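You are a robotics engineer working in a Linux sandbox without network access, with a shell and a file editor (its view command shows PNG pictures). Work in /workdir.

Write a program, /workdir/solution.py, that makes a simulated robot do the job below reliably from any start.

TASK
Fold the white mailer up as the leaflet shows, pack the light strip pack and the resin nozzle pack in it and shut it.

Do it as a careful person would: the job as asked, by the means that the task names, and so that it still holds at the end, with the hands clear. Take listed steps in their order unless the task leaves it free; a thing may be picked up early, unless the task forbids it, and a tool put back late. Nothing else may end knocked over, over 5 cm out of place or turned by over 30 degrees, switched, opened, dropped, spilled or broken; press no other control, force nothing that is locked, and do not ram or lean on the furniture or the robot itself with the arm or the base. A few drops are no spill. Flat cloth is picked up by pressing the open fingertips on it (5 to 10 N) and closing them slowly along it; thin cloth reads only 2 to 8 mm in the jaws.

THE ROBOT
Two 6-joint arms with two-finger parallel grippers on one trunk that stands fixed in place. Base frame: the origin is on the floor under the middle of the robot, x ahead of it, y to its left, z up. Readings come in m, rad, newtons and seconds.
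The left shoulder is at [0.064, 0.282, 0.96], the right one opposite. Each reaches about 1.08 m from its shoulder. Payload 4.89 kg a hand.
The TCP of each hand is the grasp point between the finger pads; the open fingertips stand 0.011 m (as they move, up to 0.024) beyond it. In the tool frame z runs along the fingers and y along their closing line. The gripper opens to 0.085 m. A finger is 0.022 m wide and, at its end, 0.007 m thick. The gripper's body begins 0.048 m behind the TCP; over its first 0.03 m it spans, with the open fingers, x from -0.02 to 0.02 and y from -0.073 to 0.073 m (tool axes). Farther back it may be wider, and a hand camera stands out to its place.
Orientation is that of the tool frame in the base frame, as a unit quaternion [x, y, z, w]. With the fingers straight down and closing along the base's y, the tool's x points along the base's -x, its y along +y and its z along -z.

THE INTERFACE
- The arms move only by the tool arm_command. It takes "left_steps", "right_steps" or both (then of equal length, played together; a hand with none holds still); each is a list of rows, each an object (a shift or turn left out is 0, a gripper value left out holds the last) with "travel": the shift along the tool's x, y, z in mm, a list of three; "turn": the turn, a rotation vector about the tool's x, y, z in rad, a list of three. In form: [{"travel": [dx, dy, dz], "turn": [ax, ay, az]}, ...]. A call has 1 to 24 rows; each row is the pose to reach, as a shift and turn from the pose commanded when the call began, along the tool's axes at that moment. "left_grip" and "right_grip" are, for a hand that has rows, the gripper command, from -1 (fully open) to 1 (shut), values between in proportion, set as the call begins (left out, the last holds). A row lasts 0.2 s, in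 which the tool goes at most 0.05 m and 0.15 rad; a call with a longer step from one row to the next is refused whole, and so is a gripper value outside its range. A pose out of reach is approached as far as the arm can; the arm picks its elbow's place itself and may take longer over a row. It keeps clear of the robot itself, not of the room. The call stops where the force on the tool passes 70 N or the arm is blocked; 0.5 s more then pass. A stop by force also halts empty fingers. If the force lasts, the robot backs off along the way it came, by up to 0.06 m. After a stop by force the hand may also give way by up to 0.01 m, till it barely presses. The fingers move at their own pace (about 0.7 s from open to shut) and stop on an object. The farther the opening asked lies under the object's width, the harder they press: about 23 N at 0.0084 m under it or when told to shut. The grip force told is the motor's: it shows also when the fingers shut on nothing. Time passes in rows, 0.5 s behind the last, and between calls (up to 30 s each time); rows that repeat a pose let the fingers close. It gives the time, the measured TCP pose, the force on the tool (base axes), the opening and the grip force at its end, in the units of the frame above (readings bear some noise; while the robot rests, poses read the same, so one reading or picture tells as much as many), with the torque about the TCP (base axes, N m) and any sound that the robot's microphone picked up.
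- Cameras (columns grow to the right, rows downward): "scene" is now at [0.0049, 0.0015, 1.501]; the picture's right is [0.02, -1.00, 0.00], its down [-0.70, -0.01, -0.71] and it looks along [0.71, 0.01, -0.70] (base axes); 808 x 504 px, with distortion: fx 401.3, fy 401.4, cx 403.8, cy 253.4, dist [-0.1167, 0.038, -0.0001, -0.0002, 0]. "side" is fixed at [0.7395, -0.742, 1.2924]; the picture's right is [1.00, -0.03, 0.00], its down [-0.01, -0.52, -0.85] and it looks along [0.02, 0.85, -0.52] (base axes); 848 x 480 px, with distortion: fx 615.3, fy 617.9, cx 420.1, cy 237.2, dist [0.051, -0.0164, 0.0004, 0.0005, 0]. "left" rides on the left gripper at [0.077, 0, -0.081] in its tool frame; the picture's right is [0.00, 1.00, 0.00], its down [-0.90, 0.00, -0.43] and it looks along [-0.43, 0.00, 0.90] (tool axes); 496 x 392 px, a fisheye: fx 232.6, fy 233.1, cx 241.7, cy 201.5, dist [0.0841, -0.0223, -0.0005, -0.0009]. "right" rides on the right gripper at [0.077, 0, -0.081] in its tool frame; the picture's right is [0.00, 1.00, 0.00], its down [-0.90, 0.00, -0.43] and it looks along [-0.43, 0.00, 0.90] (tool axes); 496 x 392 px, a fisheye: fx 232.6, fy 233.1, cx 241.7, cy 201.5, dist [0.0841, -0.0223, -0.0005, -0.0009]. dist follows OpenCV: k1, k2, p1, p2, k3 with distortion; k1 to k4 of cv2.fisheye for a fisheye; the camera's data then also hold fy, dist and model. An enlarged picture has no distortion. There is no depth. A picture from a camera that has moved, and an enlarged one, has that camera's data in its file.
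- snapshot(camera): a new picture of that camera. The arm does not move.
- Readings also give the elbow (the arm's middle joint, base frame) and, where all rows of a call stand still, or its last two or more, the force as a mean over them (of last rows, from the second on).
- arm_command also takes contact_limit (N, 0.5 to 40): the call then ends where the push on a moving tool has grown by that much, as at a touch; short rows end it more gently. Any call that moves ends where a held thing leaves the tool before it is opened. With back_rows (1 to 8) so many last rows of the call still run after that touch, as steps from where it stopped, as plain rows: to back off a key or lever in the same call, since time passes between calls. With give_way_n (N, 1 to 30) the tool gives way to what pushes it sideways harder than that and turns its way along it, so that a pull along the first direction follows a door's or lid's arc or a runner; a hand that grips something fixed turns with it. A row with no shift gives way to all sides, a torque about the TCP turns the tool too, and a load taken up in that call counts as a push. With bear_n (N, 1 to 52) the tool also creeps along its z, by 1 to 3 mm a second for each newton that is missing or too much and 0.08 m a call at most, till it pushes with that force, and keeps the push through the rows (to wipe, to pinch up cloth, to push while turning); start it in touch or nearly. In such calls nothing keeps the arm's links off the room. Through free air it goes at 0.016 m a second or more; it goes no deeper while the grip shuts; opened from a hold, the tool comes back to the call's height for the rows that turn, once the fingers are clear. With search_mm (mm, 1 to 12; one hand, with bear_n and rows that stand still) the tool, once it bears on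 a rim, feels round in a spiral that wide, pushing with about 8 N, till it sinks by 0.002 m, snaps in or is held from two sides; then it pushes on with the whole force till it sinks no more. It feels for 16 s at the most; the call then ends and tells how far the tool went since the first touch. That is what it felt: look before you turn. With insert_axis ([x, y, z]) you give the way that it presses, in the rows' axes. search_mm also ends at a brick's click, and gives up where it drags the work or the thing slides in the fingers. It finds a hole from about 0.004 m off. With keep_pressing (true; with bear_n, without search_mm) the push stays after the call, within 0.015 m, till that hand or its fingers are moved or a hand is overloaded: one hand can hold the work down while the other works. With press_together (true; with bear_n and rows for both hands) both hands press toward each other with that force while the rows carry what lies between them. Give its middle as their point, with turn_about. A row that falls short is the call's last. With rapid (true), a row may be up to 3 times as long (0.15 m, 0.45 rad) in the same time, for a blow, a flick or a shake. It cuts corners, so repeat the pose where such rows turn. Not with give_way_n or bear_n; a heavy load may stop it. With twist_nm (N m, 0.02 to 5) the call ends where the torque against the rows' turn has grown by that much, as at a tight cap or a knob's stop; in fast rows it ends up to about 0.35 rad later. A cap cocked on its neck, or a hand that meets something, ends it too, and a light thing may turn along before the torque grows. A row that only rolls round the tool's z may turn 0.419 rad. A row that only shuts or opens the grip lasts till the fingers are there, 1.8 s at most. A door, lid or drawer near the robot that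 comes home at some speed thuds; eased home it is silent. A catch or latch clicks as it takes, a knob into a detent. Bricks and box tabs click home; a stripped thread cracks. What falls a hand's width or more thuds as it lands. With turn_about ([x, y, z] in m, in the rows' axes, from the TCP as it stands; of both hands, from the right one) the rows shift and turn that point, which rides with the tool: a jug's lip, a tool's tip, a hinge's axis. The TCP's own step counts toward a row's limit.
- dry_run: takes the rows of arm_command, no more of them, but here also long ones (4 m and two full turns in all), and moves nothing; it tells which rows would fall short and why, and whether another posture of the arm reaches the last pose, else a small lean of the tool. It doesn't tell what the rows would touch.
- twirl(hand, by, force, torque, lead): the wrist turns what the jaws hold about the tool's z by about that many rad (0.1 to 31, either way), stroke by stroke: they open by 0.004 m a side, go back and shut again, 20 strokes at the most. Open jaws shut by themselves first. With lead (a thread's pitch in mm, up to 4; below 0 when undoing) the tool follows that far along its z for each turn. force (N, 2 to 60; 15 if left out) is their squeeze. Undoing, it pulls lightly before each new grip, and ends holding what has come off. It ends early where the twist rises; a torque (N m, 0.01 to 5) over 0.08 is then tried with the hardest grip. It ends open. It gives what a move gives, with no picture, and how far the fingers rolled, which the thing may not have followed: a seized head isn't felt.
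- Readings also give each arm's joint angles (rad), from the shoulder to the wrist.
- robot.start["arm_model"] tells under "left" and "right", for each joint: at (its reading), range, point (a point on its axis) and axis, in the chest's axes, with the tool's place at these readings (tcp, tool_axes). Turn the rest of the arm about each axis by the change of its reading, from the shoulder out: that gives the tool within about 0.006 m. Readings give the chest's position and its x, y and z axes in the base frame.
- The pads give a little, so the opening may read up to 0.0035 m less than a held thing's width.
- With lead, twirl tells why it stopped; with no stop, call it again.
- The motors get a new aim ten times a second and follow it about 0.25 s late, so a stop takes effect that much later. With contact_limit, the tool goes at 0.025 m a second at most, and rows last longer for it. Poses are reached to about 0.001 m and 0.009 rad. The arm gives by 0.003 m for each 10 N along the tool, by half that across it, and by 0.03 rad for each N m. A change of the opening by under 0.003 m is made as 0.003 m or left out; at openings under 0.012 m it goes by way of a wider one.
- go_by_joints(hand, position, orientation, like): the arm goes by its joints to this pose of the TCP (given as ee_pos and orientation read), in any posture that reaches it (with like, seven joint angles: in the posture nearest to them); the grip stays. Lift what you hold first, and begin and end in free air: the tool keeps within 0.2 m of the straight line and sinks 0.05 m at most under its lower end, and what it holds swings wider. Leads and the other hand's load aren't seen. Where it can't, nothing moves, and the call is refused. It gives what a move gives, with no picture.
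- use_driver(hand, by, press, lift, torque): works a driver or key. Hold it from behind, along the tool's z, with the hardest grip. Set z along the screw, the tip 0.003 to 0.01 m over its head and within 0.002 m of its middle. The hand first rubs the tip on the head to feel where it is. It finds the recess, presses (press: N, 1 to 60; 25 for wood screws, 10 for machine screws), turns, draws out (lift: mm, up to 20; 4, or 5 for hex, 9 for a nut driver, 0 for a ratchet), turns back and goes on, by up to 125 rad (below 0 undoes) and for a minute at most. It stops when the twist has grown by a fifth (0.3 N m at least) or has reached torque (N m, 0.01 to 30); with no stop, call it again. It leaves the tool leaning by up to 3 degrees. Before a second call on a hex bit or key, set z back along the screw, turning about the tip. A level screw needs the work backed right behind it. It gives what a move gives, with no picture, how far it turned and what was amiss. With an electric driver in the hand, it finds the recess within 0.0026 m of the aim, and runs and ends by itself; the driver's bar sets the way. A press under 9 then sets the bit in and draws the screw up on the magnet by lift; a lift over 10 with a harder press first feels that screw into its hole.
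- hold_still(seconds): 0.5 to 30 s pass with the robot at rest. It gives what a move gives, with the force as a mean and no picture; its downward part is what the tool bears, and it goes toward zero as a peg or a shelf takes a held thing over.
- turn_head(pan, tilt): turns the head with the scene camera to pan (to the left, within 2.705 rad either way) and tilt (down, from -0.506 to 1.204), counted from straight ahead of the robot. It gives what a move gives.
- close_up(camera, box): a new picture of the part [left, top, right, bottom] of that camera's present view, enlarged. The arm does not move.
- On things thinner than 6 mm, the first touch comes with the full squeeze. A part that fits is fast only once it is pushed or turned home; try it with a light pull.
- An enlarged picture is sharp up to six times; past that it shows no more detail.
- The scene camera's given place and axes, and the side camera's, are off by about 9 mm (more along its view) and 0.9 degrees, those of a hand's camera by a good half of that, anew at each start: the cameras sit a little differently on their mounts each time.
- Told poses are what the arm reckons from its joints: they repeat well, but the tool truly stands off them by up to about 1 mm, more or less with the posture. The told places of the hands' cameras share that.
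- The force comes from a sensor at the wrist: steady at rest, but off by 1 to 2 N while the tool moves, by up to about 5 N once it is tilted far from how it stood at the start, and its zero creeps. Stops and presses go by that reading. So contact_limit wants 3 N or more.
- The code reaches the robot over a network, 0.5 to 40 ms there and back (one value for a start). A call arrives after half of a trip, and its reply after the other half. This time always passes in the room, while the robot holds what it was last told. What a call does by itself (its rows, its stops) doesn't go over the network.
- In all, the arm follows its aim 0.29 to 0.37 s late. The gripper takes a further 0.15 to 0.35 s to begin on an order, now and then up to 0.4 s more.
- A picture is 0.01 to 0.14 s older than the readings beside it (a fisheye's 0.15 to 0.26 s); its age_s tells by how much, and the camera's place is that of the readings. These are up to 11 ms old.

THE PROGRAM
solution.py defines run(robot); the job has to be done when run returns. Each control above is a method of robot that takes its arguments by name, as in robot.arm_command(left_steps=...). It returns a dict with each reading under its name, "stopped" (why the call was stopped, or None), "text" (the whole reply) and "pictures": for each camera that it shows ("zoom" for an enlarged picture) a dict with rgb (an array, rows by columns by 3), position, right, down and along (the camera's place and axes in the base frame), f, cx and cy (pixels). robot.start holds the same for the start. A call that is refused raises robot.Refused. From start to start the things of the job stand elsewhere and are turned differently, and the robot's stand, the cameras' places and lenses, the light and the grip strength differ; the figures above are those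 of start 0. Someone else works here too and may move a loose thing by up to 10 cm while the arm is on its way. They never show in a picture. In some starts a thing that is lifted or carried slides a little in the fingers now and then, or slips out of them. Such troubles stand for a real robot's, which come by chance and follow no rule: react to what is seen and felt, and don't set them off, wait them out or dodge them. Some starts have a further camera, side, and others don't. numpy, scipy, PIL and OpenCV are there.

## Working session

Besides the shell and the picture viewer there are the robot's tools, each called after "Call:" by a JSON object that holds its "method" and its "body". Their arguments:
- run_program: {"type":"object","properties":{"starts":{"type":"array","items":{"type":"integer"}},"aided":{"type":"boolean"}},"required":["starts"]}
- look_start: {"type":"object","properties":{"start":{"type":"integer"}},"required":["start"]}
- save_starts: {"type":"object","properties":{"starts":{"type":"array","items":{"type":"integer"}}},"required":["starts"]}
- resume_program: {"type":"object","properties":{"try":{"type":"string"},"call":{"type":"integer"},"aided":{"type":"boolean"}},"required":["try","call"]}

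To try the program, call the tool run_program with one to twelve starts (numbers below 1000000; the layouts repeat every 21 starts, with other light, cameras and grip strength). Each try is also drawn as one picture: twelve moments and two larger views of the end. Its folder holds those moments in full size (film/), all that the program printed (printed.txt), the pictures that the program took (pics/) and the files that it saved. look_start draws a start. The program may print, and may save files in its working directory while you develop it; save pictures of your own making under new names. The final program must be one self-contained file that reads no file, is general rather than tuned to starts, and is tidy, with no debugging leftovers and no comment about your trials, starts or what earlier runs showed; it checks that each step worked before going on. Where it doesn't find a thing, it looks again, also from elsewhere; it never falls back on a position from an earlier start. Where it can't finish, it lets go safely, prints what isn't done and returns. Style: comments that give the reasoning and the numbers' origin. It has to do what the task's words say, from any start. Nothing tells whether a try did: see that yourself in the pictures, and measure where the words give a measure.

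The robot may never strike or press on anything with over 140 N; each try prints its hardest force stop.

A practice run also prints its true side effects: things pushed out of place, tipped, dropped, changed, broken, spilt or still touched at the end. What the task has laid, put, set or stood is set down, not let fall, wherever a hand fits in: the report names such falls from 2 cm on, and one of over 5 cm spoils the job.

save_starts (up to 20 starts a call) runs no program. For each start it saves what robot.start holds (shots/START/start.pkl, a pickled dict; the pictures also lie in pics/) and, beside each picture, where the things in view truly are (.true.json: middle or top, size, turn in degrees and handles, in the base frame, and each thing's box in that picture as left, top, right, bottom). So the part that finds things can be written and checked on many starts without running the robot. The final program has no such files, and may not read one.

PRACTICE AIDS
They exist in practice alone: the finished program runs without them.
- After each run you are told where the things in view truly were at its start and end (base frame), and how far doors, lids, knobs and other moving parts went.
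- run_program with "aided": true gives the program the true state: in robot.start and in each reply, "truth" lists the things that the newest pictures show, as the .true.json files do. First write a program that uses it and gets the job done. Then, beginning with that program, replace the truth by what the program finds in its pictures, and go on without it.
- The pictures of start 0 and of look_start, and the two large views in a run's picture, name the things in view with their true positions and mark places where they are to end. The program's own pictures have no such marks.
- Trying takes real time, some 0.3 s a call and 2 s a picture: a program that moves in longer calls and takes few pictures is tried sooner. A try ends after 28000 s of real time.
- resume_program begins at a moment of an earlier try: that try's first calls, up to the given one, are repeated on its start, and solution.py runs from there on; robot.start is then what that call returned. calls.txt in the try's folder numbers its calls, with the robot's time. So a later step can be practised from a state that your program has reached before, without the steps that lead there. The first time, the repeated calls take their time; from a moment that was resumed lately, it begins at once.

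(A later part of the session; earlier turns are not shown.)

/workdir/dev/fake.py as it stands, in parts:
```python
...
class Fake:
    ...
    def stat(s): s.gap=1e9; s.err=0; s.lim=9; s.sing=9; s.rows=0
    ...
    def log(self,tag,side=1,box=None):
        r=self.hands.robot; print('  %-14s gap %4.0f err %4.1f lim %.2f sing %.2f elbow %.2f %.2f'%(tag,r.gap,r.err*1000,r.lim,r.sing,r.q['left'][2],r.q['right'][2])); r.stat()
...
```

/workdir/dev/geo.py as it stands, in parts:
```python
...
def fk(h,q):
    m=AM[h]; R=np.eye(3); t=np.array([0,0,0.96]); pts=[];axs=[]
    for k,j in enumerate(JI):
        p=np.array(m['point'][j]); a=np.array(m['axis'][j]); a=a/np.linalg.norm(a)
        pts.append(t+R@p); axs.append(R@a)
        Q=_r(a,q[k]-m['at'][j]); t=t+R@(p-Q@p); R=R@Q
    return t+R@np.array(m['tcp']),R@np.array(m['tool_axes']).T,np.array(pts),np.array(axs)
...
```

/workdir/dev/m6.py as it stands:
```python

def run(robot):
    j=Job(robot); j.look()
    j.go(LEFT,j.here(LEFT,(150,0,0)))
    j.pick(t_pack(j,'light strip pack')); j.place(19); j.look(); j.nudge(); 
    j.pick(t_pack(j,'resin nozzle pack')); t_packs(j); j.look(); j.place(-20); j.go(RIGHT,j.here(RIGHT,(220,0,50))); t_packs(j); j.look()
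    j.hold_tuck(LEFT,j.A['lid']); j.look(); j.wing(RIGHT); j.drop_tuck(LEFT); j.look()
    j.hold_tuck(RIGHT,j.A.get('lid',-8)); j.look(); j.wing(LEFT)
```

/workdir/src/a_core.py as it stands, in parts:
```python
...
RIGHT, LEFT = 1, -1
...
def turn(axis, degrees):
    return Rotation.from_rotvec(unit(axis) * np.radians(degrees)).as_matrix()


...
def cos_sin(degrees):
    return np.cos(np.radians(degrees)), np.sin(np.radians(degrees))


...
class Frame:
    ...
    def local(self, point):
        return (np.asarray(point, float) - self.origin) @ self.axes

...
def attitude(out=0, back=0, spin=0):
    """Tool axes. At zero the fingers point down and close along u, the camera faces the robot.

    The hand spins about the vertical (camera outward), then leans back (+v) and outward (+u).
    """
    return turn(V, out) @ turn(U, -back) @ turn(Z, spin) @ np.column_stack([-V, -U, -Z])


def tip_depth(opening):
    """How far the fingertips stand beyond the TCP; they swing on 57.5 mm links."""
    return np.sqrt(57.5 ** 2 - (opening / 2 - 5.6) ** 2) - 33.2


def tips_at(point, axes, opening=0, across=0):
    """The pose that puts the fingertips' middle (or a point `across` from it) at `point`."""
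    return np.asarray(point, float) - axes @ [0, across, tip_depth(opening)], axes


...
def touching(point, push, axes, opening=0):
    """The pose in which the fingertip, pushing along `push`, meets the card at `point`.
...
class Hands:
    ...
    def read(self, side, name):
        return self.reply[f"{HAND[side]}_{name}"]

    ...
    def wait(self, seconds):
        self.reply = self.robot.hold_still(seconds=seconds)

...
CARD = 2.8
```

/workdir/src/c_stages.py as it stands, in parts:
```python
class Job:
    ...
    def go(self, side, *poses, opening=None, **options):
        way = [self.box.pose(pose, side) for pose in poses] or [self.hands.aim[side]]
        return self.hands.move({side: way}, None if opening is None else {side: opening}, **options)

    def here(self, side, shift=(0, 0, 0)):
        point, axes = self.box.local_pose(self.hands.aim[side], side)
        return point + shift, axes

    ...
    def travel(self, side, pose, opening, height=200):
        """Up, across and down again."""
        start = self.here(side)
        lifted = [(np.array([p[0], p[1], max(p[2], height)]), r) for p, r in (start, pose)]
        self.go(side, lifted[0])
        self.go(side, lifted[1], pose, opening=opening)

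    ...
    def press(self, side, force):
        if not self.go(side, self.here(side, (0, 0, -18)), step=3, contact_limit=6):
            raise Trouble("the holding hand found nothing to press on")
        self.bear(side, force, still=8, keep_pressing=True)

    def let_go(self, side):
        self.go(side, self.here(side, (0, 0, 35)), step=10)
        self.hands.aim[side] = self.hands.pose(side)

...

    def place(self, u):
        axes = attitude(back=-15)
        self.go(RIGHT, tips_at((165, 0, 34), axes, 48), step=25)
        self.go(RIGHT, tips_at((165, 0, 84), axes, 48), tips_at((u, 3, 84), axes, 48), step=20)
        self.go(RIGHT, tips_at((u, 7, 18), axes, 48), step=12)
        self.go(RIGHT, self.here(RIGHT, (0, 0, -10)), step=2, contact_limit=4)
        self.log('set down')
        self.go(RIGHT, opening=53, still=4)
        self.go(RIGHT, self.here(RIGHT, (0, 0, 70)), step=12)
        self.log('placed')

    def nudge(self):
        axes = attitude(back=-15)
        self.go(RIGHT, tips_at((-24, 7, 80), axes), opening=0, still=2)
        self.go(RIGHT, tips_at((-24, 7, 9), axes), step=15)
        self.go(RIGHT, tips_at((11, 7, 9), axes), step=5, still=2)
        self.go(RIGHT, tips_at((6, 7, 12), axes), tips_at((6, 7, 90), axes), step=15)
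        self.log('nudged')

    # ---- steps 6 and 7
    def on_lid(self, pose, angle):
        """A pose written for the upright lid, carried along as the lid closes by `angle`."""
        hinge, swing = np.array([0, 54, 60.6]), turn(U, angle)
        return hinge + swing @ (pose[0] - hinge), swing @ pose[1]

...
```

```bash
cd /workdir && cat dev/geo.py; echo ------; cat dev/chk.py; echo ------; cat dev/fk.py; echo -----; cat dev/camlib.py; cat dev/build.py; cat dev/m5.py dev/m1.py
```

```text
import numpy as np, cv2, pickle
from scipy.spatial.transform import Rotation as Rot
from scipy.spatial import ConvexHull, cKDTree
def _r(ax,a): return Rot.from_rotvec(np.asarray(ax,float)*a).as_matrix()
def mx(P): return [(-u,v) for u,v in P]
def my(P): return [(u,-v) for u,v in P]
def sym(P): return P+mx(P)[::-1]
EAR=[(84.8,57.2),(130.3,57.3),(134.2,61.3),(134.2,94.7),(109.3,109),(84.8,111.6)]
WING=[(77.1,114.5),(88.7,118),(100.6,125.8),(114.5,141.6),(126.5,160),(126.5,193.2),(77.1,210.3)]
OUT=[(88.2,-54),(93,-55.4),(147.1,-55.4),(147.1,55.4),(93,55.4),(88.2,54)]
TOP=[(147.1,-51.5),(154.1,-51.5),(154.1,51.5),(147.1,51.5)]
INN=[(154.1,-51.5),(210.1,-48.2),(210.1,48.2),(154.1,51.5)]
PAN={'base':(None,None,None,[(-88.2,-54),(88.2,-54),(88.2,54),(-88.2,54)]),
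 'front':('base',(0,-54),(-1,0),sym([(84.8,-54),(84.8,-113.2)])),
 'back':('base',(0,54),(1,0),sym([(84.8,54),(84.8,113.2)])),
 'lid':('back',(0,113.2),(1,0),sym([(77.1,113.2),(77.1,217.5)])),
 'tuck':('lid',(0,217.5),(1,0),sym([(72.2,217.5),(72.2,250),(66.3,264.4),(52,270.3)]))}
for s,n in ((1,'R'),(-1,'L')):
    f=(lambda P:P) if s>0 else mx
    PAN[n+'fe']=('front',(s*84.8,0),(0,-s),f(my(EAR))); PAN[n+'be']=('back',(s*84.8,0),(0,-s),f(EAR))
    PAN[n+'wing']=('lid',(s*77.1,0),(0,-s),f(WING)); PAN[n+'out']=('base',(s*88.2,0),(0,-s),f(OUT))
    PAN[n+'top']=(n+'out',(s*147.1,0),(0,-s),f(TOP)); PAN[n+'in']=(n+'top',(s*154.1,0),(0,-s),f(INN))
def frames(A):
    T={'base':(np.eye(3),np.array([0,0,1.4]))}
    for n,(par,p,ax,_) in PAN.items():
        if par is None: continue
        R,t=T[par]; Q=_r((*ax,0),np.radians(A.get(n,0))); p=np.array([*p,0.])
        T[n]=(R@Q,t+R@(p-Q@p))
    return T
def poly_sdf(P,Q):
    P=np.asarray(P,float); a=P; b=np.roll(P,-1,0); e=b-a
    w=Q[:,None,:]-a; t=np.clip((w*e).sum(-1)/(e*e).sum(-1),0,1)
    d=np.linalg.norm(w-t[...,None]*e,axis=-1).min(1)
    cr=e[:,0]*w[...,1]-e[:,1]*w[...,0]
    return np.where((cr>=0).all(1)|(cr<=0).all(1),-d,d)
def panel_dist(n,T,X):
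    R,t=T[n]; L=(X-t)@R; a=poly_sdf(PAN[n][3],L[:,:2]); b=np.abs(L[:,2])-1.4
    return np.hypot(np.maximum(a,0),np.maximum(b,0))+np.minimum(np.maximum(a,b),0)
def boxv(x,y,z): return np.array([(a,b,c) for a in x for b in y for c in z],float)
def prism(yz,hx): return np.array([(s*hx,y,z) for y,z in yz for s in (-1,1)],float)
def bar(a,b,r,hx): return prism([(p[0]+r*np.cos(t),p[1]+r*np.sin(t)) for p in (a,b) for t in np.arange(8)*np.pi/4],hx)
def tipz(w): return -77.5+np.sqrt(57.5**2-(w/2-5.6)**2)+44.3
def grip_parts(w):
    G={}; tz=tipz(w); h=w/2
    ang=np.arcsin((37-0)/57.5)-np.arcsin((h-5.6)/57.5)
    kn=np.array([30.6,-83.5])+31.8*np.array([np.cos(ang-0.13),np.sin(ang-0.13)])
    for s,n in ((1,'+'),(-1,'-')):
        m=np.array([1,s,1.])
        G['pad'+n]=boxv((-11,11),(h,h+6.5),(tz-37.5,tz))*m
        G['backing'+n]=prism([(h+6,tz-6),(h+10,tz-6),(h+12.5,tz-10),(h+12.5,tz-38),(h+6,tz-38)],7.5)*m
        G['follower'+n]=bar((h+7.6,tz-44.3),(h+25.6,tz-50.8),6,14)*m
        G['link'+n]=bar((13.2,-77.5),(h+7.6,tz-44.3),6,17.5)*m
        G['coupler'+n]=bar(kn,(h+25.6,tz-50.8),6,15)*m
        G['driver'+n]=bar((30.6,-83.5),kn,7,6)*m
    G['palm']=prism([(-22,-48.5),(22,-48.5),(41,-78),(37,-100),(-37,-100),(-41,-78)],19.5)
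    cyl=lambda r,z0,z1:np.array([(r*np.cos(t),r*np.sin(t),z) for t in np.arange(16)*np.pi/8 for z in (z0,z1)])
    G['body']=cyl(38,-98,-190)
    G['box']=boxv((-54,-31),(-14,14),(-120,-81))
    G['cam']=np.array([(x,y,z) for x,z in ((63,-92),(86,-82),(97,-105),(74,-116)) for y in (-13,13)],float)
    G['stalk']=np.array([(x,y,z) for x,z in ((36,-126),(36,-116),(72,-110),(70,-100)) for y in (-5,5)],float)
    return G
def surf(Vs,d):
    H=ConvexHull(Vs); out=[]
    for tri in H.simplices:
        a,b,c=Vs[tri]; n=int(max(np.linalg.norm(b-a),np.linalg.norm(c-a),np.linalg.norm(c-b))/d)+1
        out+=[a+(b-a)*i/n+(c-a)*j/n for i in range(n+1) for j in range(n+1-i)]
    out=np.array(out); _,i=np.unique(np.round(out/(d*0.6)),axis=0,return_index=True)
    return np.vstack([out[i],Vs])
_c={}
def grip_cloud(w):
    w=int(round(w))
    if w not in _c:
        G=grip_parts(w); P=[surf(v,2.5 if k[:3] in('pad','bac') else 4 if k!='body' else 8) for k,v in G.items()]
        _c[w]=(np.vstack(P),np.concatenate([[k]*len(p) for k,p in zip(G,P)]))
    return _c[w]
def clear(p,R,w,A,lim=8,skip=()):
    """p: TCP in mailer frame mm. returns list of (dist,panel,part,point)"""
    C,N=grip_cloud(w); X=p+C@R.T; T=frames(A); out=[]
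    for n in PAN:
        if n in skip: continue
        d=panel_dist(n,T,X); i=d.argmin()
        if d[i]<lim:
            out.append((round(d[i],1),n,str(N[i]),np.round(X[i]).astype(int).tolist()))
            m=~np.char.startswith(N,'pad')&~np.char.startswith(N,'backing')
            if not m[i]:
                j=np.where(m)[0][d[m].argmin()]
                if d[j]<lim: out.append((round(d[j],1),n,str(N[j]),np.round(X[j]).astype(int).tolist()))
    i=X[:,2].argmin()
    if X[i,2]<lim: out.append((round(X[i,2],1),'table',str(N[i]),[]))
    return [(float(a),*b) for a,*b in sorted(out)]
# ---- arms
AM=pickle.load(open('/workdir/shots/0/start.pkl','rb'))['arm_model']
JI=[0,1,3,4,5,6]
def fk(h,q):
    m=AM[h]; R=np.eye(3); t=np.array([0,0,0.96]); pts=[];axs=[]
    for k,j in enumerate(JI):
        p=np.array(m['point'][j]); a=np.array(m['axis'][j]); a=a/np.linalg.norm(a)
        pts.append(t+R@p); axs.append(R@a)
        Q=_r(a,q[k]-m['at'][j]); t=t+R@(p-Q@p); R=R@Q
    return t+R@np.array(m['tcp']),R@np.array(m['tool_axes']).T,np.array(pts),np.array(axs)
def q0(h): return np.array(AM[h]['at'])[JI]
def ik(h,p,R,q=None):
    q=(q0(h) if q is None else q).copy()
    for it in range(200):
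        P,Q,pts,axs=fk(h,q); e=np.r_[p-P,Rot.from_matrix(R@Q.T).as_rotvec()*0.3]
        if np.linalg.norm(e)<1e-4: break
        J=np.vstack([np.cross(axs,P-pts).T,axs.T*0.3]); dq=J.T@np.linalg.solve(J@J.T+1e-4*np.eye(6),e)
        q+=dq*min(1,0.2/np.abs(dq).max())
    rg=np.array(AM[h]['range'])[JI]
    return q,np.linalg.norm(e),np.minimum(q-rg[:,0],rg[:,1]-q).min()
def capsules(h,q):
    P,Q,p,a=fk(h,q); n=a[3]*np.sign(np.dot(p[4]-p[3],a[3])); z=Q[:,2]; w3=p[5]-z*0.1; f=(w3-p[4])/0.1
    return [(p[2],p[3],0.042),(p[3]-n*0.055,p[4]-n*0.06,0.042),(p[4]-f*0.058,p[4]+f*0.05,0.042),(w3-z*0.058,p[5]+z*0.04,0.042)]
def arm_cloud(h,q,w):
    P,Q,_,_=fk(h,q); C,N=grip_cloud(w); X=[P+C[::3]@Q.T/1000]; r=[np.zeros(len(X[0]))]
    for a,b,rr in capsules(h,q): X.append(np.linspace(a,b,25)); r.append(np.full(25,rr))
    return np.vstack(X),np.concatenate(r)
def hands_gap(ql,wl,qr,wr):
    A,ra=arm_cloud('left',ql,wl); B,rb=arm_cloud('right',qr,wr)
    from scipy.spatial.distance import cdist
    return (cdist(A,B)-ra[:,None]-rb).min()*1000
def draw(A,hands,az=-30,el=30,sz=420,sc=1.0,ctr=(0,20,70)):
    az,el=np.radians([az,el]); d=np.array([np.sin(-az)*np.cos(el),np.cos(az)*np.cos(el),-np.sin(el)])
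    r=np.cross(d,[0,0,1.]); r/=np.linalg.norm(r); dn=np.cross(d,r); M=np.array([r,dn,d])
    im=np.full((sz,sz,3),90,'u1'); zb=np.full((sz,sz),1e9); T=frames(A)
    def hull(Vs,col):
        H=ConvexHull(Vs); S=(Vs-ctr)@M.T*sc+[sz/2,sz/2,0]
        for tri,eq in zip(H.simplices,H.equations):
            if eq[:3]@d>-1e-3: continue
            t=S[tri]; m=np.zeros((sz,sz),'u1'); cv2.fillConvexPoly(m,np.round(t[:,:2]*16).astype('i4'),1,8,4)
            ys,xs=np.nonzero(m); n=M@eq[:3]; z=t[0,2]-(n[0]*(xs-t[0,0])+n[1]*(ys-t[0,1]))/n[2]; z=np.clip(z,t[:,2].min(),t[:,2].max())
            k=z<zb[ys,xs]; zb[ys[k],xs[k]]=z[k]; im[ys[k],xs[k]]=np.array(col)*(0.6+0.4*eq[:3]@np.array([0.3,-0.5,0.81]))
    for i,(n,v) in enumerate(PAN.items()):
        R,t=T[n]; hull(np.array([(a,b,c) for a,b in v[3] for c in (-1.4,1.4)])@R.T+t,(255,255-(i%3)*15,255-(i%4)*15))
    for (p,R,w),col in zip(hands,((90,140,255),(255,160,90))):
        for k,v in grip_parts(w).items(): hull(p+v@R.T,col)
    return im
------
import sys; sys.path.insert(0,'/workdir/dev')
import fake, geo, numpy as np
globals().update(fake.load())
np.set_printoptions(precision=0,suppress=True)
def show(tag,pose,w,A,lim=8,skip=()):
    c=geo.clear(pose[0],pose[1],w,A,lim,skip)
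    print(tag,' '.join(f'{n}/{part}:{d:.0f}' for d,n,part,p in c))
------
import sys; sys.path.insert(0,'/workdir/dev')
import fake
ns=fake.load()
for c in eval(sys.argv[2]) if len(sys.argv)>2 else ((705,-115),):
    print(c); j=ns['Job'](fake.Fake()); j.box=ns['Frame']([*c,730],-90); exec(sys.argv[1],{**ns,'j':j})
-----
import numpy as np, json, cv2
def loadpic(path):
    c=json.load(open(path+'.json'))
    c={k:(np.array(v) if isinstance(v,list) else v) for k,v in c.items()}
    c['rgb']=cv2.imread(path+'.png')[...,::-1].copy()
    return c
def proj(c,P):
    P=np.asarray(P,float)-c['position']
    X,Y,Z=P@c['right'],P@c['down'],P@c['along']
    fy=c.get('fy',c['f']); d=c.get('dist')
    if c.get('model')=='fisheye':
        r=np.hypot(X,Y)+1e-12; th=np.arctan2(r,Z); t2=th*th
        k=th*(1+d[0]*t2+d[1]*t2**2+d[2]*t2**3+d[3]*t2**4)/r
        return np.stack([c['cx']+c['f']*X*k,c['cy']+fy*Y*k],-1)
    x,y=X/Z,Y/Z
    if d is not None:
        r2=x*x+y*y;k=1+d[0]*r2+d[1]*r2*r2
        x,y=x*k+2*d[2]*x*y+d[3]*(r2+2*x*x),y*k+d[2]*(r2+2*y*y)+2*d[3]*x*y
    return np.stack([c['cx']+c['f']*x,c['cy']+fy*y],-1)
import sys,glob
src=''.join(open(f).read() for f in sorted(glob.glob('/workdir/src/*.py')))
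for f in sys.argv[1:]: src+=open('/workdir/dev/'+f).read()
open('/workdir/solution.py','w').write(src)
compile(src,'solution.py','exec')

def run(robot):
    j=Job(robot); j.look()
    j.front_wall(); j.look()
    j.hold(LEFT, 182, 12, attitude(out=5, spin=90), 50, force=30, height=150); j.look()
    j.back_wall(); j.look()
    j.ear(RIGHT,1); j.ear(RIGHT,-1)
    j.let_go(LEFT); j.go(LEFT,j.here(LEFT,(30,0,100)))
    j.hold(RIGHT, 182, 12, attitude(out=5, spin=90), 50, force=25, height=130); j.look()
    j.ear(LEFT,1); j.ear(LEFT,-1)
    j.let_go(RIGHT); j.go(RIGHT,j.here(RIGHT,(30,0,100)))
    side=RIGHT
    j.hold(-side,50,-8,attitude(out=12,spin=90),20,force=20,height=150); j.look()
    j.raise_side(side); j.look()
    j.roll_side(side); j.look()

def run(robot):
    j=Job(robot); j.look(); edge=585
    j.go(RIGHT,j.here(RIGHT,(0,0,10)))
    for k in range(3):
        goal=Frame([edge+25,-30,730],-90)
        if np.linalg.norm(goal.origin-j.box.origin)<3 and abs(goal.yaw-j.box.yaw)<1.5: break
        j.hold(LEFT,0,50,attitude(),85,force=12,height=100)
        p=j.here(LEFT); j.box=goal
        j.bear(LEFT,12,p,step=10,still=3)
        j.let_go(LEFT); j.log('dragged',LEFT); j.look()
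    j.crease_back(); j.look()
    j.front_wall(); j.look()
    j.back_wall()
```

```bash
cd /workdir && cat dev/fake.py
```

```text
"""Kinematic stand-in: checks reach, joint limits and the gap between the arms."""
import numpy as np, sys
sys.path.insert(0,'/workdir/dev')
import geo
from scipy.spatial.transform import Rotation as Rot
class Fake:
    Refused=Exception
    def __init__(s):
        s.q={h:geo.q0(h) for h in ('left','right')}; s.p={h:geo.fk(h,s.q[h])[:2] for h in s.q}; s.w={h:85. for h in s.q}
        s.start=s.rep(None); s.stat()
    def stat(s): s.gap=1e9; s.err=0; s.lim=9; s.sing=9; s.rows=0
    def rep(s,why):
        d={'stopped':why,'text':''}
        for h in s.q:
            d[h+'_ee_pos']=s.p[h][0].tolist(); d[h+'_orientation']=Rot.from_matrix(s.p[h][1]).as_quat().tolist()
            d[h+'_grip_width']=s.w[h]/1000; d[h+'_ft_force']=[0,0,0]; d[h+'_joint angles']=np.insert(s.q[h],2,0).tolist()
        return d
    def hold_still(s,seconds): return s.rep(None)
    def arm_command(s,**k):
        hs=[h for h in s.q if h+'_steps' in k]; p0=dict(s.p); n=len(k[hs[0]+'_steps']); why=None
        for h in hs:
            if h+'_grip' in k: s.w[h]=(1-k[h+'_grip'])*42.5
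        if 'contact_limit' in k: n=(n+1)//2; why="stopped in row %d: as much as was asked; row's line"%n
        for i in range(n):
            for h in hs:
                r=k[h+'_steps'][i]; p=p0[h][0]+p0[h][1]@np.array(r['travel'])/1000; R=p0[h][1]@Rot.from_rotvec(r['turn']).as_matrix()
                assert np.linalg.norm(p-s.p[h][0])<0.05 and np.linalg.norm(Rot.from_matrix(R@s.p[h][1].T).as_rotvec())<0.15
                s.p[h]=(p,R); s.q[h],e,l=geo.ik(h,p,R,s.q[h]); s.err=max(s.err,e); s.lim=min(s.lim,l); s.sing=min(s.sing,abs(np.sin(s.q[h][4])))
            s.rows+=1
            if i%2==0 or i==n-1: s.gap=min(s.gap,geo.hands_gap(s.q['left'],s.w['left'],s.q['right'],s.w['right']))
        return s.rep(why)
def load():
    import glob
    ns={}; exec(''.join(open(f).read() for f in sorted(glob.glob('/workdir/src/*.py'))),ns)
    def log(self,tag,side=1,box=None):
        r=self.hands.robot; print('  %-14s gap %4.0f err %4.1f lim %.2f sing %.2f elbow %.2f %.2f'%(tag,r.gap,r.err*1000,r.lim,r.sing,r.q['left'][2],r.q['right'][2])); r.stat()
    ns['Job'].log=log; ns['Job'].look=lambda s:None
    return ns
```

```bash
cd /workdir && python3 - <<'E'
s=open('dev/fake.py').read()
s=s.replace("s.sing=9; s.rows=0","s.sing=9; s.rows=0; s.hit={}")
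s=s.replace("            s.rows+=1\n","""            s.rows+=1
            j=getattr(s,'job',None)
            if j is not None and getattr(j,'A',None) is not None:
                for h in hs:
                    for d,pn,part,pt in geo.clear(j.box.local(s.p[h][0]*1000),j.box.axes.T@s.p[h][1],s.w[h],j.A,5):
                        key=h[0]+':'+pn+'/'+part
                        if d<s.hit.get(key,(9,))[0]: s.hit[key]=(d,pt)
""")
s=s.replace("r.q['right'][2])); r.stat()","r.q['right'][2]),' '.join('%s=%.0f'%(k,v[0]) for k,v in r.hit.items())); r.stat()")
s=s.replace("d[h+'_ft_force']=[0,0,0];","d[h+'_ft_force']=[0,0,0]; d[h+'_grip_force']=0;")
open('dev/fake.py','w').write(s)
s=open('dev/fk.py').read()
s=s.replace("exec(sys.argv[1],{**ns,'j':j})","j.hands.robot.job=j; BOX=dict(front=89,back=89,**{s+k:90 for s in 'LR' for k in ('fe','be','out','top','in')}); exec(sys.argv[1],{**ns,'j':j,'BOX':BOX})")
open('dev/fk.py','w').write(s)
s=open('src/c_stages.py').read()
a=s.index("    def place(self, u):"); b=s.index("    def nudge(self):")
s=s[:a]+'''    def place(self, u):
        axes = attitude(back=-15)
        point, held = self.here(RIGHT)
        clear = max(point[0], 235)
        self.go(RIGHT, (np.array([clear, point[1], point[2]]), held), tips_at((clear, -8, 34), axes, 48),
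                tips_at((175, -8, 34), axes, 48), step=25)
        self.go(RIGHT, tips_at((175, -8, 84), axes, 48), tips_at((u, -8, 84), axes, 48), step=20)
        self.go(RIGHT, tips_at((u, 3, 84), axes, 48), tips_at((u, 7, 18), axes, 48), step=12)
        self.go(RIGHT, self.here(RIGHT, (0, 0, -10)), step=2, contact_limit=4)
        self.log('set down')
        self.go(RIGHT, opening=53, still=4)
        self.go(RIGHT, self.here(RIGHT, (0, 0, 70)), step=12)
        self.log('placed')

'''+s[b:]
s=s.replace("tips_at((11, 7, 9), axes), step=5","tips_at((10, 7, 9), axes), step=5")
open('src/c_stages.py','w').write(s)
E
python3 dev/fk.py "
j.go(LEFT,tips_at((240,0,130),attitude(back=-15)))
j.A={**BOX,'lid':-15,'Rwing':7}
j.pick(Frame([850,-219,730],-114)); j.place(19); j.nudge(); j.pick(Frame([882,-322,730],-24)); j.place(-20); j.go(RIGHT,j.here(RIGHT,(220,0,50))); j.log('away')
j.hold_tuck(LEFT,-15); j.A['lid']=0; j.wing(RIGHT); j.A['Rwing']=90; j.drop_tuck(LEFT); j.log('drop'); j.A['lid']=-8; j.hold_tuck(RIGHT,-8); j.A['lid']=0; j.wing(LEFT)
" "((689,-2),)"
```

```text
(689, -2)
  grip 46.0 0.0  gap  327 err  0.0 lim 1.01 sing 0.99 elbow 1.84 1.28 
  lifted [0 0 0] gap  329 err  0.0 lim 1.02 sing 0.99 elbow 1.84 1.28 
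  set down       gap  117 err  0.0 lim 0.95 sing 0.99 elbow 1.84 1.55 
  placed         gap  117 err  0.0 lim 1.14 sing 0.99 elbow 1.84 1.53 r:Rin/coupler-=3 r:Rtop/coupler-=4
  nudged         gap   84 err  0.0 lim 1.10 sing 0.99 elbow 1.84 1.50 r:base/pad-=3
  grip 46.0 0.0  gap  110 err  0.0 lim 0.97 sing 0.97 elbow 1.84 1.15 r:Rwing/pad-=0 r:Rwing/pad+=-1 r:Rwing/backing+=-1 r:Rwing/follower+=4
  lifted [0 0 0] gap  488 err  0.0 lim 0.98 sing 0.97 elbow 1.84 1.14 
  set down       gap   79 err  0.1 lim 0.88 sing 0.97 elbow 1.84 1.47 r:Lin/coupler+=4
  placed         gap   78 err  0.0 lim 1.10 sing 0.99 elbow 1.84 1.45 r:Lin/coupler+=2 r:Ltop/coupler+=2
  away           gap  114 err  0.0 lim 1.08 sing 0.99 elbow 1.84 1.78 
  tuck held      gap  102 err  0.1 lim 0.52 sing 1.00 elbow 0.71 1.78 l:tuck/pad+=-1 l:tuck/link+=5
  lid upright    gap   93 err  0.1 lim 0.68 sing 1.00 elbow 0.90 1.78 l:tuck/pad+=-1 l:tuck/link+=5 l:tuck/backing+=-1
  wing 90        gap   81 err  0.1 lim 1.01 sing 0.42 elbow 0.90 1.84 r:Rwing/pad+=-1 r:Rwing/backing+=-1 r:Rwing/pad-=-1 r:Rwing/link+=5
  wing over      gap   56 err  0.0 lim 0.93 sing 0.46 elbow 0.90 1.92 
  wing rests     gap   56 err  0.0 lim 0.93 sing 0.42 elbow 0.90 1.82 
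  drop           gap  138 err  0.1 lim 0.74 sing 1.00 elbow 1.40 1.82 
  tuck held      gap   78 err  0.0 lim 0.64 sing 0.43 elbow 1.40 0.82 r:tuck/pad-=-1 r:tuck/link-=4
  lid upright    gap   71 err  0.1 lim 0.78 sing 1.00 elbow 1.40 0.91 r:tuck/pad-=-1 r:tuck/link-=4 r:tuck/backing-=-1
  wing 90        gap   66 err  0.1 lim 0.99 sing 0.42 elbow 1.83 0.91 l:Lwing/pad-=-1 l:Lwing/backing-=-1 l:Lwing/pad+=-1
  wing over      gap   56 err  0.0 lim 0.94 sing 0.46 elbow 1.92 0.91 
  wing rests     gap   56 err  0.0 lim 0.94 sing 0.42 elbow 1.82 0.91 
```

```bash
cd /workdir && python3 - <<'E'
s=open('src/c_stages.py').read()
s=s.replace("tips_at((6, 7, 90), axes), step=15)\n","tips_at((6, 7, 90), axes), step=15)\n        self.go(RIGHT, tips_at((235, -8, 110), axes))\n")
open('src/c_stages.py','w').write(s)
E
python3 dev/build.py aid.py m6.py
```

```text
(no output)
```

Call:
{"method": "resume_program", "body": {"try": "033_start18", "call": 292, "aided": true}}

```text
start 18: the program ran to its end; ended at 639 s after 90 calls; force stops 0; side effects: mailer flap is still touched; picture: runs/035_start18/film.png
truly, at the start (base frame, m): white mailer middle [0.736, -0.046, 0.731], turned -88.0 degrees; light strip pack middle [0.85, -0.219, 0.738], turned 156.0 degrees; white mailer inside top [0.74, -0.046, 0.733], turned -88.0 degrees; resin nozzle pack middle [0.882, -0.322, 0.738], turned 66.0 degrees; white mailer left front ear middle [0.649, 0.059, 0.731], turned to -0.0 degrees (shut 90.0, open 0.0); white mailer left wall top middle [0.73, 0.105, 0.731], turned to 0.0 degrees (shut 90.0, open 0.0); white mailer left inner wall middle [0.728, 0.137, 0.731], turned to 0.0 degrees (shut 90.0, open 0.0); white mailer left outer wall middle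 [0.731, 0.072, 0.731], turned to -0.0 degrees (shut 90.0, open 0.0); white mailer front wall middle [0.652, -0.049, 0.731], turned to 0.0 degrees (shut 90.0, open 0.0); white mailer right inner wall middle [0.743, -0.229, 0.731], turned to 0.0 degrees (shut 90.0, open 0.0); white mailer right wall top middle [0.742, -0.197, 0.731], turned to 0.0 degrees (shut 90.0, open 0.0); white mailer left back ear middle [0.813, 0.066, 0.731], turned to 0.0 degrees (shut 90.0, open 0.0); white mailer right front ear middle [0.658, -0.158, 0.731], turned to -0.0 degrees (shut 90.0, open 0.0); white mailer right outer wall middle [0.74, -0.164, 0.731], turned to -0.0 degrees (shut 90.0, open 0.0); white mailer back wall middle [0.819, -0.043, 0.731], turned to -0.0 degrees (shut 90.0, open 0.0); white mailer right back ear middle [0.822, -0.151, 0.731], turned to 0.0 degrees (shut 90.0, open 0.0)
truly, at the end (base frame, m): white mailer middle [0.687, -0.004, 0.731], turned -90.0 degrees; light strip pack middle [0.69, -0.048, 0.741], turned -179.0 degrees; white mailer inside top [0.691, -0.004, 0.733], turned -90.0 degrees; resin nozzle pack middle [0.689, 0.017, 0.741], turned 0.0 degrees; white mailer tuck flap middle [0.743, -0.004, 0.921], turned to 2.2 degrees (shut 90.0, open 0.0); white mailer lid middle [0.741, -0.004, 0.843], turned to -3.0 degrees (shut 90.0, open 0.0); white mailer left lid wing middle [0.72, 0.074, 0.844], turned to 88.3 degrees (shut 90.0, open 0.0); white mailer left wall top middle [0.687, 0.081, 0.791], turned to 89.2 degrees (shut 90.0, open 0.0); white mailer right lid wing middle [0.72, -0.082, 0.844], turned to 87.7 degrees (shut 90.0, open 0.0); white mailer left outer wall middle [0.687, 0.085, 0.761], turned to 89.5 degrees (shut 90.0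, open 0.0); white mailer left inner wall middle [0.687, 0.078, 0.762], turned to 90.1 degrees (shut 90.0, open 0.0); white mailer left front ear middle [0.656, 0.081, 0.76], turned to 89.5 degrees (shut 90.0, open 0.0); white mailer back wall middle [0.74, -0.004, 0.761], turned to 91.3 degrees (shut 90.0, open 0.0); white mailer right wall top middle [0.687, -0.089, 0.791], turned to 86.1 degrees (shut 90.0, open 0.0); white mailer right back ear middle [0.717, -0.089, 0.759], turned to 89.5 degrees (shut 90.0, open 0.0); white mailer front wall middle [0.633, -0.004, 0.761], turned to 89.5 degrees (shut 90.0, open 0.0)
truly, parts that move: white mailer left front ear turns from 90 (shut) to 0 (open) degrees: -0 at the start, -0 to 89.5 on the way, 89.5 at the end; white mailer left wall top turns from 90 (shut) to 0 (open) degrees: 0 at the start, 0 to 89.2 on the way, 89.2 at the end; white mailer left inner wall turns from 90 (shut) to 0 (open) degrees: 0 at the start, 0 to 90.1 on the way, 90.1 at the end; white mailer left outer wall turns from 90 (shut) to 0 (open) degrees: -0 at the start, -0 to 89.5 on the way, 89.5 at the end; white mailer front wall turns from 90 (shut) to 0 (open) degrees: 0 at the start, 0 to 89.5 on the way, 89.5 at the end; white mailer right inner wall turns from 90 (shut) to 0 (open) degrees: 0 at the start, 0 to 93.2 on the way, 93.2 at the end; white mailer right wall top turns from 90 (shut) to 0 (open) degrees: 0 at the start, 0 to 86.1 on the way, 86.1 at the end; white mailer left back ear turns from 90 (shut) to 0 (open) degrees: 0 at the start, 0 to 0 on the way, 0 at the end
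grip 47.6 4.4: t=492 [218 164   9] F [0 0 0] w48 box [0 0 1] 0 t0 Ltop=89 Rwing=7 Lout=90 Lin=90 Lfe=90 Rbe=90 Rout=90 Rtop=86 Rin=93 Rfe=90 back=89
lifted [ 0.7 -0.3 -1.7]: t=494 [218 164  34] F [ 0  1 -2] w48 box [0 0 1] 0 t0 lid=-15
set down: t=504 [19  7 11] F [0 0 0] w48 box [0 0 1] 0 t0 front=89
placed: t=508 [19  6 83] F [ 0  0 -1] w54 box [0 0 1] 0 t0 
nudged: t=518 [235  -8 110] F [ 0  0 -1] w0 box [2 0 1] 0 t0 
grip 47.6 3.8: t=527 [317 194  10] F [ 1 -2  1] w48 box [2 0 1] 0 t0 
lifted [-1.5 -1.1 -0.2]: t=529 [317 195  35] F [ 1 -1  0] w48 box [2 0 1] 0 t0 
[('light', [46.0, 4.0, 11.0], -179.0, 0), ('resin', [320.0, 193.0, 33.0], 66.0, 0)]
set down: t=541 [-20   7  13] F [0 0 0] w48 box [0 0 1] 0 t0 
placed: t=545 [-20   6  84] F [ 0 -1 -2] w54 box [0 0 1] 0 t0 
[('light', [44.0, 4.0, 11.0], -179.0, 0), ('resin', [-21.0, 3.0, 11.0], 0.0, 0)]
tuck held: t=556 [-20  90 181] F [-1  0  2] w3 box [ 0 11  2] 0 t0 tuck=13 lid=-13
lid upright: t=560 [-20  55 184] F [ 0  1 11] w3 box [ 0 -1  1] 0 t0 tuck=2 lid=-3 back=91
wing 90: t=571 [ 84  27 113] F [ 4 -2  0] w0 box [0 0 1] 0 t0 Rwing=89
wing over: t=586 [ 41  26 114] F [ 2 -4 -1] w0 box [0 0 1] 0 t0 Rwing=147
wing rests: t=590 [165  22 134] F [ 2 -3  2] w0 box [0 0 1] 0 t0 Rwing=88
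tuck held: t=605 [-20  79 180] F [0 0 1] w3 box [0 9 1] 0 t0 tuck=9 lid=-10
lid upright: t=609 [-20  55 182] F [ 0  1 11] w3 box [ 0 -1  1] 0 t0 tuck=2 lid=-3
wing 90: t=620 [ 85  27 114] F [4 2 1] w0 box [0 0 1] 0 t0 Lwing=88
wing over: t=634 [ 41  25 115] F [ 1 -1  2] w0 box [0 0 1] 0 t0 Lwing=148
wing rests: t=639 [164  21 135] F [2 0 2] w0 box [0 0 1] 0 t0 Lwing=88
```

```bash
cd /workdir && cat >> src/c_stages.py <<'E'

    def hold_rim(self, side):
        self.travel(side, tips_at((92, -3, 73), attitude(out=22, spin=90), 70), 70, height=110)
        self.press(side, 25)
        self.log('rim held', side)

    def bend_tuck(self, side, u=-20, top=102, lean=-20):
        def pose(angle):
            hinge, swing = np.array([u, 54, 164.9]), turn(U, angle)
            return self.on_lid(tips_at(hinge + swing @ (18 * Z), swing @ attitude(spin=90)), lean * angle / top)

        self.hands.aim[side] = self.hands.pose(side)
        self.go(side, *map(pose, np.linspace(0, top, 12)), step=15)
        self.log('tuck bent', side)
        self.hands.wait(10)
        self.go(side, *map(pose, np.linspace(top, top - 55, 6)), step=15)
        self.go(side, opening=24, still=4)
        self.hands.aim[side] = self.hands.pose(side)
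        point, axes = self.here(side)
        self.go(side, (point - 50 * axes[:, 2], axes), step=15)
        self.log('tuck rests', side)

    def shut(self, side, opening=34, bend=114):
        def on_tuck(lid, tuck, axes, radius):
            c, s = cos_sin(lid + tuck)
            hinge = self.on_lid((np.array([0, 54, 164.9]), axes), lid)[0]
            return touching(hinge + radius * np.array([0, -s, c]), np.array([0, -c, -s]), axes, opening)

        def astride(lid, tuck, lean):
            """One fingertip on the tuck and one on the lid."""
            axes = attitude(back=lean, spin=90)
            point = on_tuck(lid, tuck, axes, 30)[0]
            outside, along_tuck = turn(U, lid) @ V, turn(U, lid + tuck) @ Z
            rear = point + axes @ [0, -opening / 2, tip_depth(opening)]
            gap = (rear - [0, 54, 60.6]) @ outside - CARD / 2
            return point - along_tuck * gap / (along_tuck @ outside), axes

        axes = attitude(spin=90)
        start = on_tuck(-8, 15, axes, 36)
        self.travel(side, start, opening, height=240)
        self.go(side, *[on_tuck(lid, tuck, axes, 34) for lid, tuck in np.linspace((-8, 15), (8, bend), 10)], step=6)
        self.log('tuck down', side)
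        for a, b in ((8, 40), (40, 56), (56, 68)):
            self.go(side, *[astride(lid, bend, min(0, 38 - lid)) for lid in np.linspace(a, b, 5)], step=6, still=2)
            self.log('lid %d' % b, side)

        def on_top(lid, lean):
            rear = self.on_lid((np.array([0, 54 + CARD / 2, 134]), axes), lid)[0]
            return tips_at(rear, attitude(back=lean, spin=90), opening, -opening / 2)

        self.go(side, *[on_top(*pair) for pair in np.linspace((68, -30), (72, 0), 5)], step=5, still=2)
        self.log('pivot', side)
        self.go(side, *[on_top(*pair) for pair in np.linspace((72, 0), (86, 5), 4)], step=5, still=2)
        self.log('lid 86', side)
        self.go(side, on_top(93, 5), step=2, contact_limit=15, still=2)
        self.hands.wait(10)
        self.log('lid home', side)
        self.go(side, self.here(side, (0, 0, 25)), step=5)
        self.log('lid free', side)
E
cat > dev/m7.py <<'E'

def run(robot):
    j=Job(robot); j.look()
    j.hold_rim(LEFT); j.bend_tuck(RIGHT); j.shut(RIGHT)
    j.go(RIGHT,j.here(RIGHT,(200,0,100))); j.let_go(LEFT); j.go(LEFT,j.here(LEFT,(150,0,100))); j.hands.wait(20); j.log('end')
E
python3 dev/fk.py "
j.go(LEFT,tips_at((240,0,130),attitude(back=-15)))
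j.hold_tuck(RIGHT,-8); j.wing(LEFT); j.A={**BOX,'lid':0,'Rwing':88,'Lwing':88}
j.hold_rim(LEFT); j.A=None; j.bend_tuck(RIGHT); j.shut(RIGHT)
" "((689,-2),(725,-60),(725,60))"; tail -3 runs/035_start18/calls.txt
```

```text
(689, -2)
  tuck held      gap  131 err  0.0 lim 0.64 sing 1.00 elbow 1.84 0.82 
  lid upright    gap  121 err  0.1 lim 0.78 sing 1.00 elbow 1.84 0.91 
  wing 90        gap   81 err  0.1 lim 1.01 sing 0.42 elbow 1.83 0.91 
  wing over      gap   56 err  0.0 lim 0.94 sing 0.46 elbow 1.92 0.91 
  wing rests     gap   56 err  0.0 lim 0.94 sing 0.42 elbow 1.82 0.91 
  rim held       gap   59 err  0.0 lim 1.04 sing 0.42 elbow 1.64 0.91 l:Lwing/pad+=2 l:Ltop/pad-=2 l:Lout/pad-=3
  tuck bent      gap   17 err  0.0 lim 0.79 sing 0.85 elbow 1.64 1.49 
  tuck rests     gap   17 err  0.0 lim 0.79 sing 0.85 elbow 1.64 1.56 
  tuck down      gap   58 err  0.1 lim 0.66 sing 0.95 elbow 1.64 1.12 
  lid 40         gap   41 err  0.0 lim 1.10 sing 1.00 elbow 1.64 1.32 
  lid 56         gap   38 err  0.0 lim 1.25 sing 0.99 elbow 1.64 1.60 
  lid 68         gap   44 err  0.0 lim 1.11 sing 0.97 elbow 1.64 1.75 
  pivot          gap   30 err  0.0 lim 1.11 sing 0.97 elbow 1.64 1.39 
  lid 86         gap   25 err  0.0 lim 1.19 sing 1.00 elbow 1.64 1.33 
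  lid home       gap   25 err  0.0 lim 1.18 sing 1.00 elbow 1.64 1.34 
  lid free       gap   25 err  0.0 lim 1.19 sing 1.00 elbow 1.64 1.32 
(725, -60)
  tuck held      gap  131 err  0.0 lim 0.62 sing 1.00 elbow 1.67 0.80 
  lid upright    gap  121 err  0.1 lim 0.76 sing 1.00 elbow 1.67 0.90 
  wing 90        gap   81 err  0.1 lim 0.84 sing 0.42 elbow 1.65 0.90 
  wing over      gap   56 err  0.0 lim 1.03 sing 0.50 elbow 1.73 0.90 
  wing rests     gap   56 err  0.0 lim 1.03 sing 0.43 elbow 1.69 0.90 
  rim held       gap   59 err  0.0 lim 1.17 sing 0.43 elbow 1.44 0.90 l:Lwing/pad+=2 l:Ltop/pad-=2 l:Lout/pad-=3
  tuck bent      gap   17 err  0.0 lim 0.75 sing 0.90 elbow 1.44 1.52 
  tuck rests     gap   17 err  0.0 lim 0.75 sing 0.90 elbow 1.44 1.58 
  tuck down      gap   58 err  0.1 lim 0.63 sing 0.97 elbow 1.44 1.11 
  lid 40         gap   41 err  0.0 lim 1.09 sing 1.00 elbow 1.44 1.32 
  lid 56         gap   38 err  0.0 lim 1.24 sing 0.99 elbow 1.44 1.62 
  lid 68         gap   44 err  0.0 lim 1.09 sing 0.98 elbow 1.44 1.77 
  pivot          gap   30 err  0.0 lim 1.09 sing 0.98 elbow 1.44 1.39 
  lid 86         gap   25 err  0.0 lim 1.19 sing 1.00 elbow 1.44 1.33 
  lid home       gap   25 err  0.0 lim 1.18 sing 1.00 elbow 1.44 1.34 
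  lid free       gap   25 err  0.0 lim 1.19 sing 1.00 elbow 1.44 1.32 
(725, 60)
  tuck held      gap  131 err 14.0 lim -0.25 sing 1.00 elbow 1.78 -0.21 
  lid upright    gap  121 err  0.0 lim -0.49 sing 1.00 elbow 1.78 -0.45 
  wing 90        gap   81 err  0.1 lim 0.79 sing 0.42 elbow 1.76 -0.45 
  wing over      gap   56 err  0.0 lim 0.97 sing 0.44 elbow 1.89 -0.45 
  wing rests     gap   56 err  0.1 lim 0.97 sing 0.42 elbow 1.68 -0.45 
  rim held       gap   59 err  0.0 lim 1.18 sing 0.44 elbow 1.58 -0.45 l:Lwing/pad+=2 l:Ltop/pad-=2 l:Lout/pad-=3
  tuck bent      gap   17 err  0.1 lim -1.39 sing 0.82 elbow 1.58 -1.21 
  tuck rests     gap   17 err  0.0 lim -1.39 sing 0.82 elbow 1.58 -1.31 
  tuck down      gap   58 err 10.7 lim -1.34 sing 0.94 elbow 1.58 -0.79 
  lid 40         gap   41 err  0.1 lim -1.07 sing 1.00 elbow 1.58 -1.04 
  lid 56         gap   38 err  0.0 lim -1.39 sing 0.99 elbow 1.58 -1.36 
  lid 68         gap   44 err  0.0 lim -1.55 sing 0.96 elbow 1.58 -1.51 
  pivot          gap   30 err  0.0 lim -1.55 sing 0.96 elbow 1.58 -1.12 
  lid 86         gap   25 err  0.0 lim -1.15 sing 1.00 elbow 1.58 -1.05 
  lid home       gap   25 err  0.0 lim -1.09 sing 1.00 elbow 1.58 -1.05 
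  lid free       gap   25 err  0.0 lim -1.09 sing 1.00 elbow 1.58 -1.03 
380 638.0 s arm_command
381 639.1 s arm_command
382 639.1 s close_up
```

```bash
cd /workdir && sed -i 's/tips_at((92, -3, 73), attitude(out=22, spin=90), 70)/tips_at((91, -3, 74), attitude(out=32, spin=90), 70)/' src/c_stages.py && python3 dev/fk.py "
j.go(LEFT,tips_at((240,0,130),attitude(back=-15)))
j.hold_tuck(RIGHT,-8); j.wing(LEFT); j.A={**BOX,'lid':0,'Rwing':88,'Lwing':88}
j.hold_rim(LEFT); j.A=None; j.bend_tuck(RIGHT); j.shut(RIGHT)
" "((689,-2),)" | tail -11; python3 dev/build.py aid.py m7.py
```

```text
  rim held       gap   76 err  0.0 lim 1.04 sing 0.42 elbow 1.69 0.91 l:Lwing/pad+=2 l:Ltop/pad-=3 l:Lout/pad-=4
  tuck bent      gap   29 err  0.0 lim 0.79 sing 0.85 elbow 1.69 1.49 
  tuck rests     gap   29 err  0.0 lim 0.79 sing 0.85 elbow 1.69 1.56 
  tuck down      gap   75 err  0.1 lim 0.66 sing 0.95 elbow 1.69 1.12 
  lid 40         gap   61 err  0.0 lim 1.10 sing 1.00 elbow 1.69 1.32 
  lid 56         gap   57 err  0.0 lim 1.25 sing 0.99 elbow 1.69 1.60 
  lid 68         gap   59 err  0.0 lim 1.11 sing 0.97 elbow 1.69 1.75 
  pivot          gap   47 err  0.0 lim 1.11 sing 0.97 elbow 1.69 1.39 
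  lid 86         gap   43 err  0.0 lim 1.19 sing 1.00 elbow 1.69 1.33 
  lid home       gap   43 err  0.0 lim 1.18 sing 1.00 elbow 1.69 1.34 
  lid free       gap   43 err  0.0 lim 1.19 sing 1.00 elbow 1.69 1.32 
```

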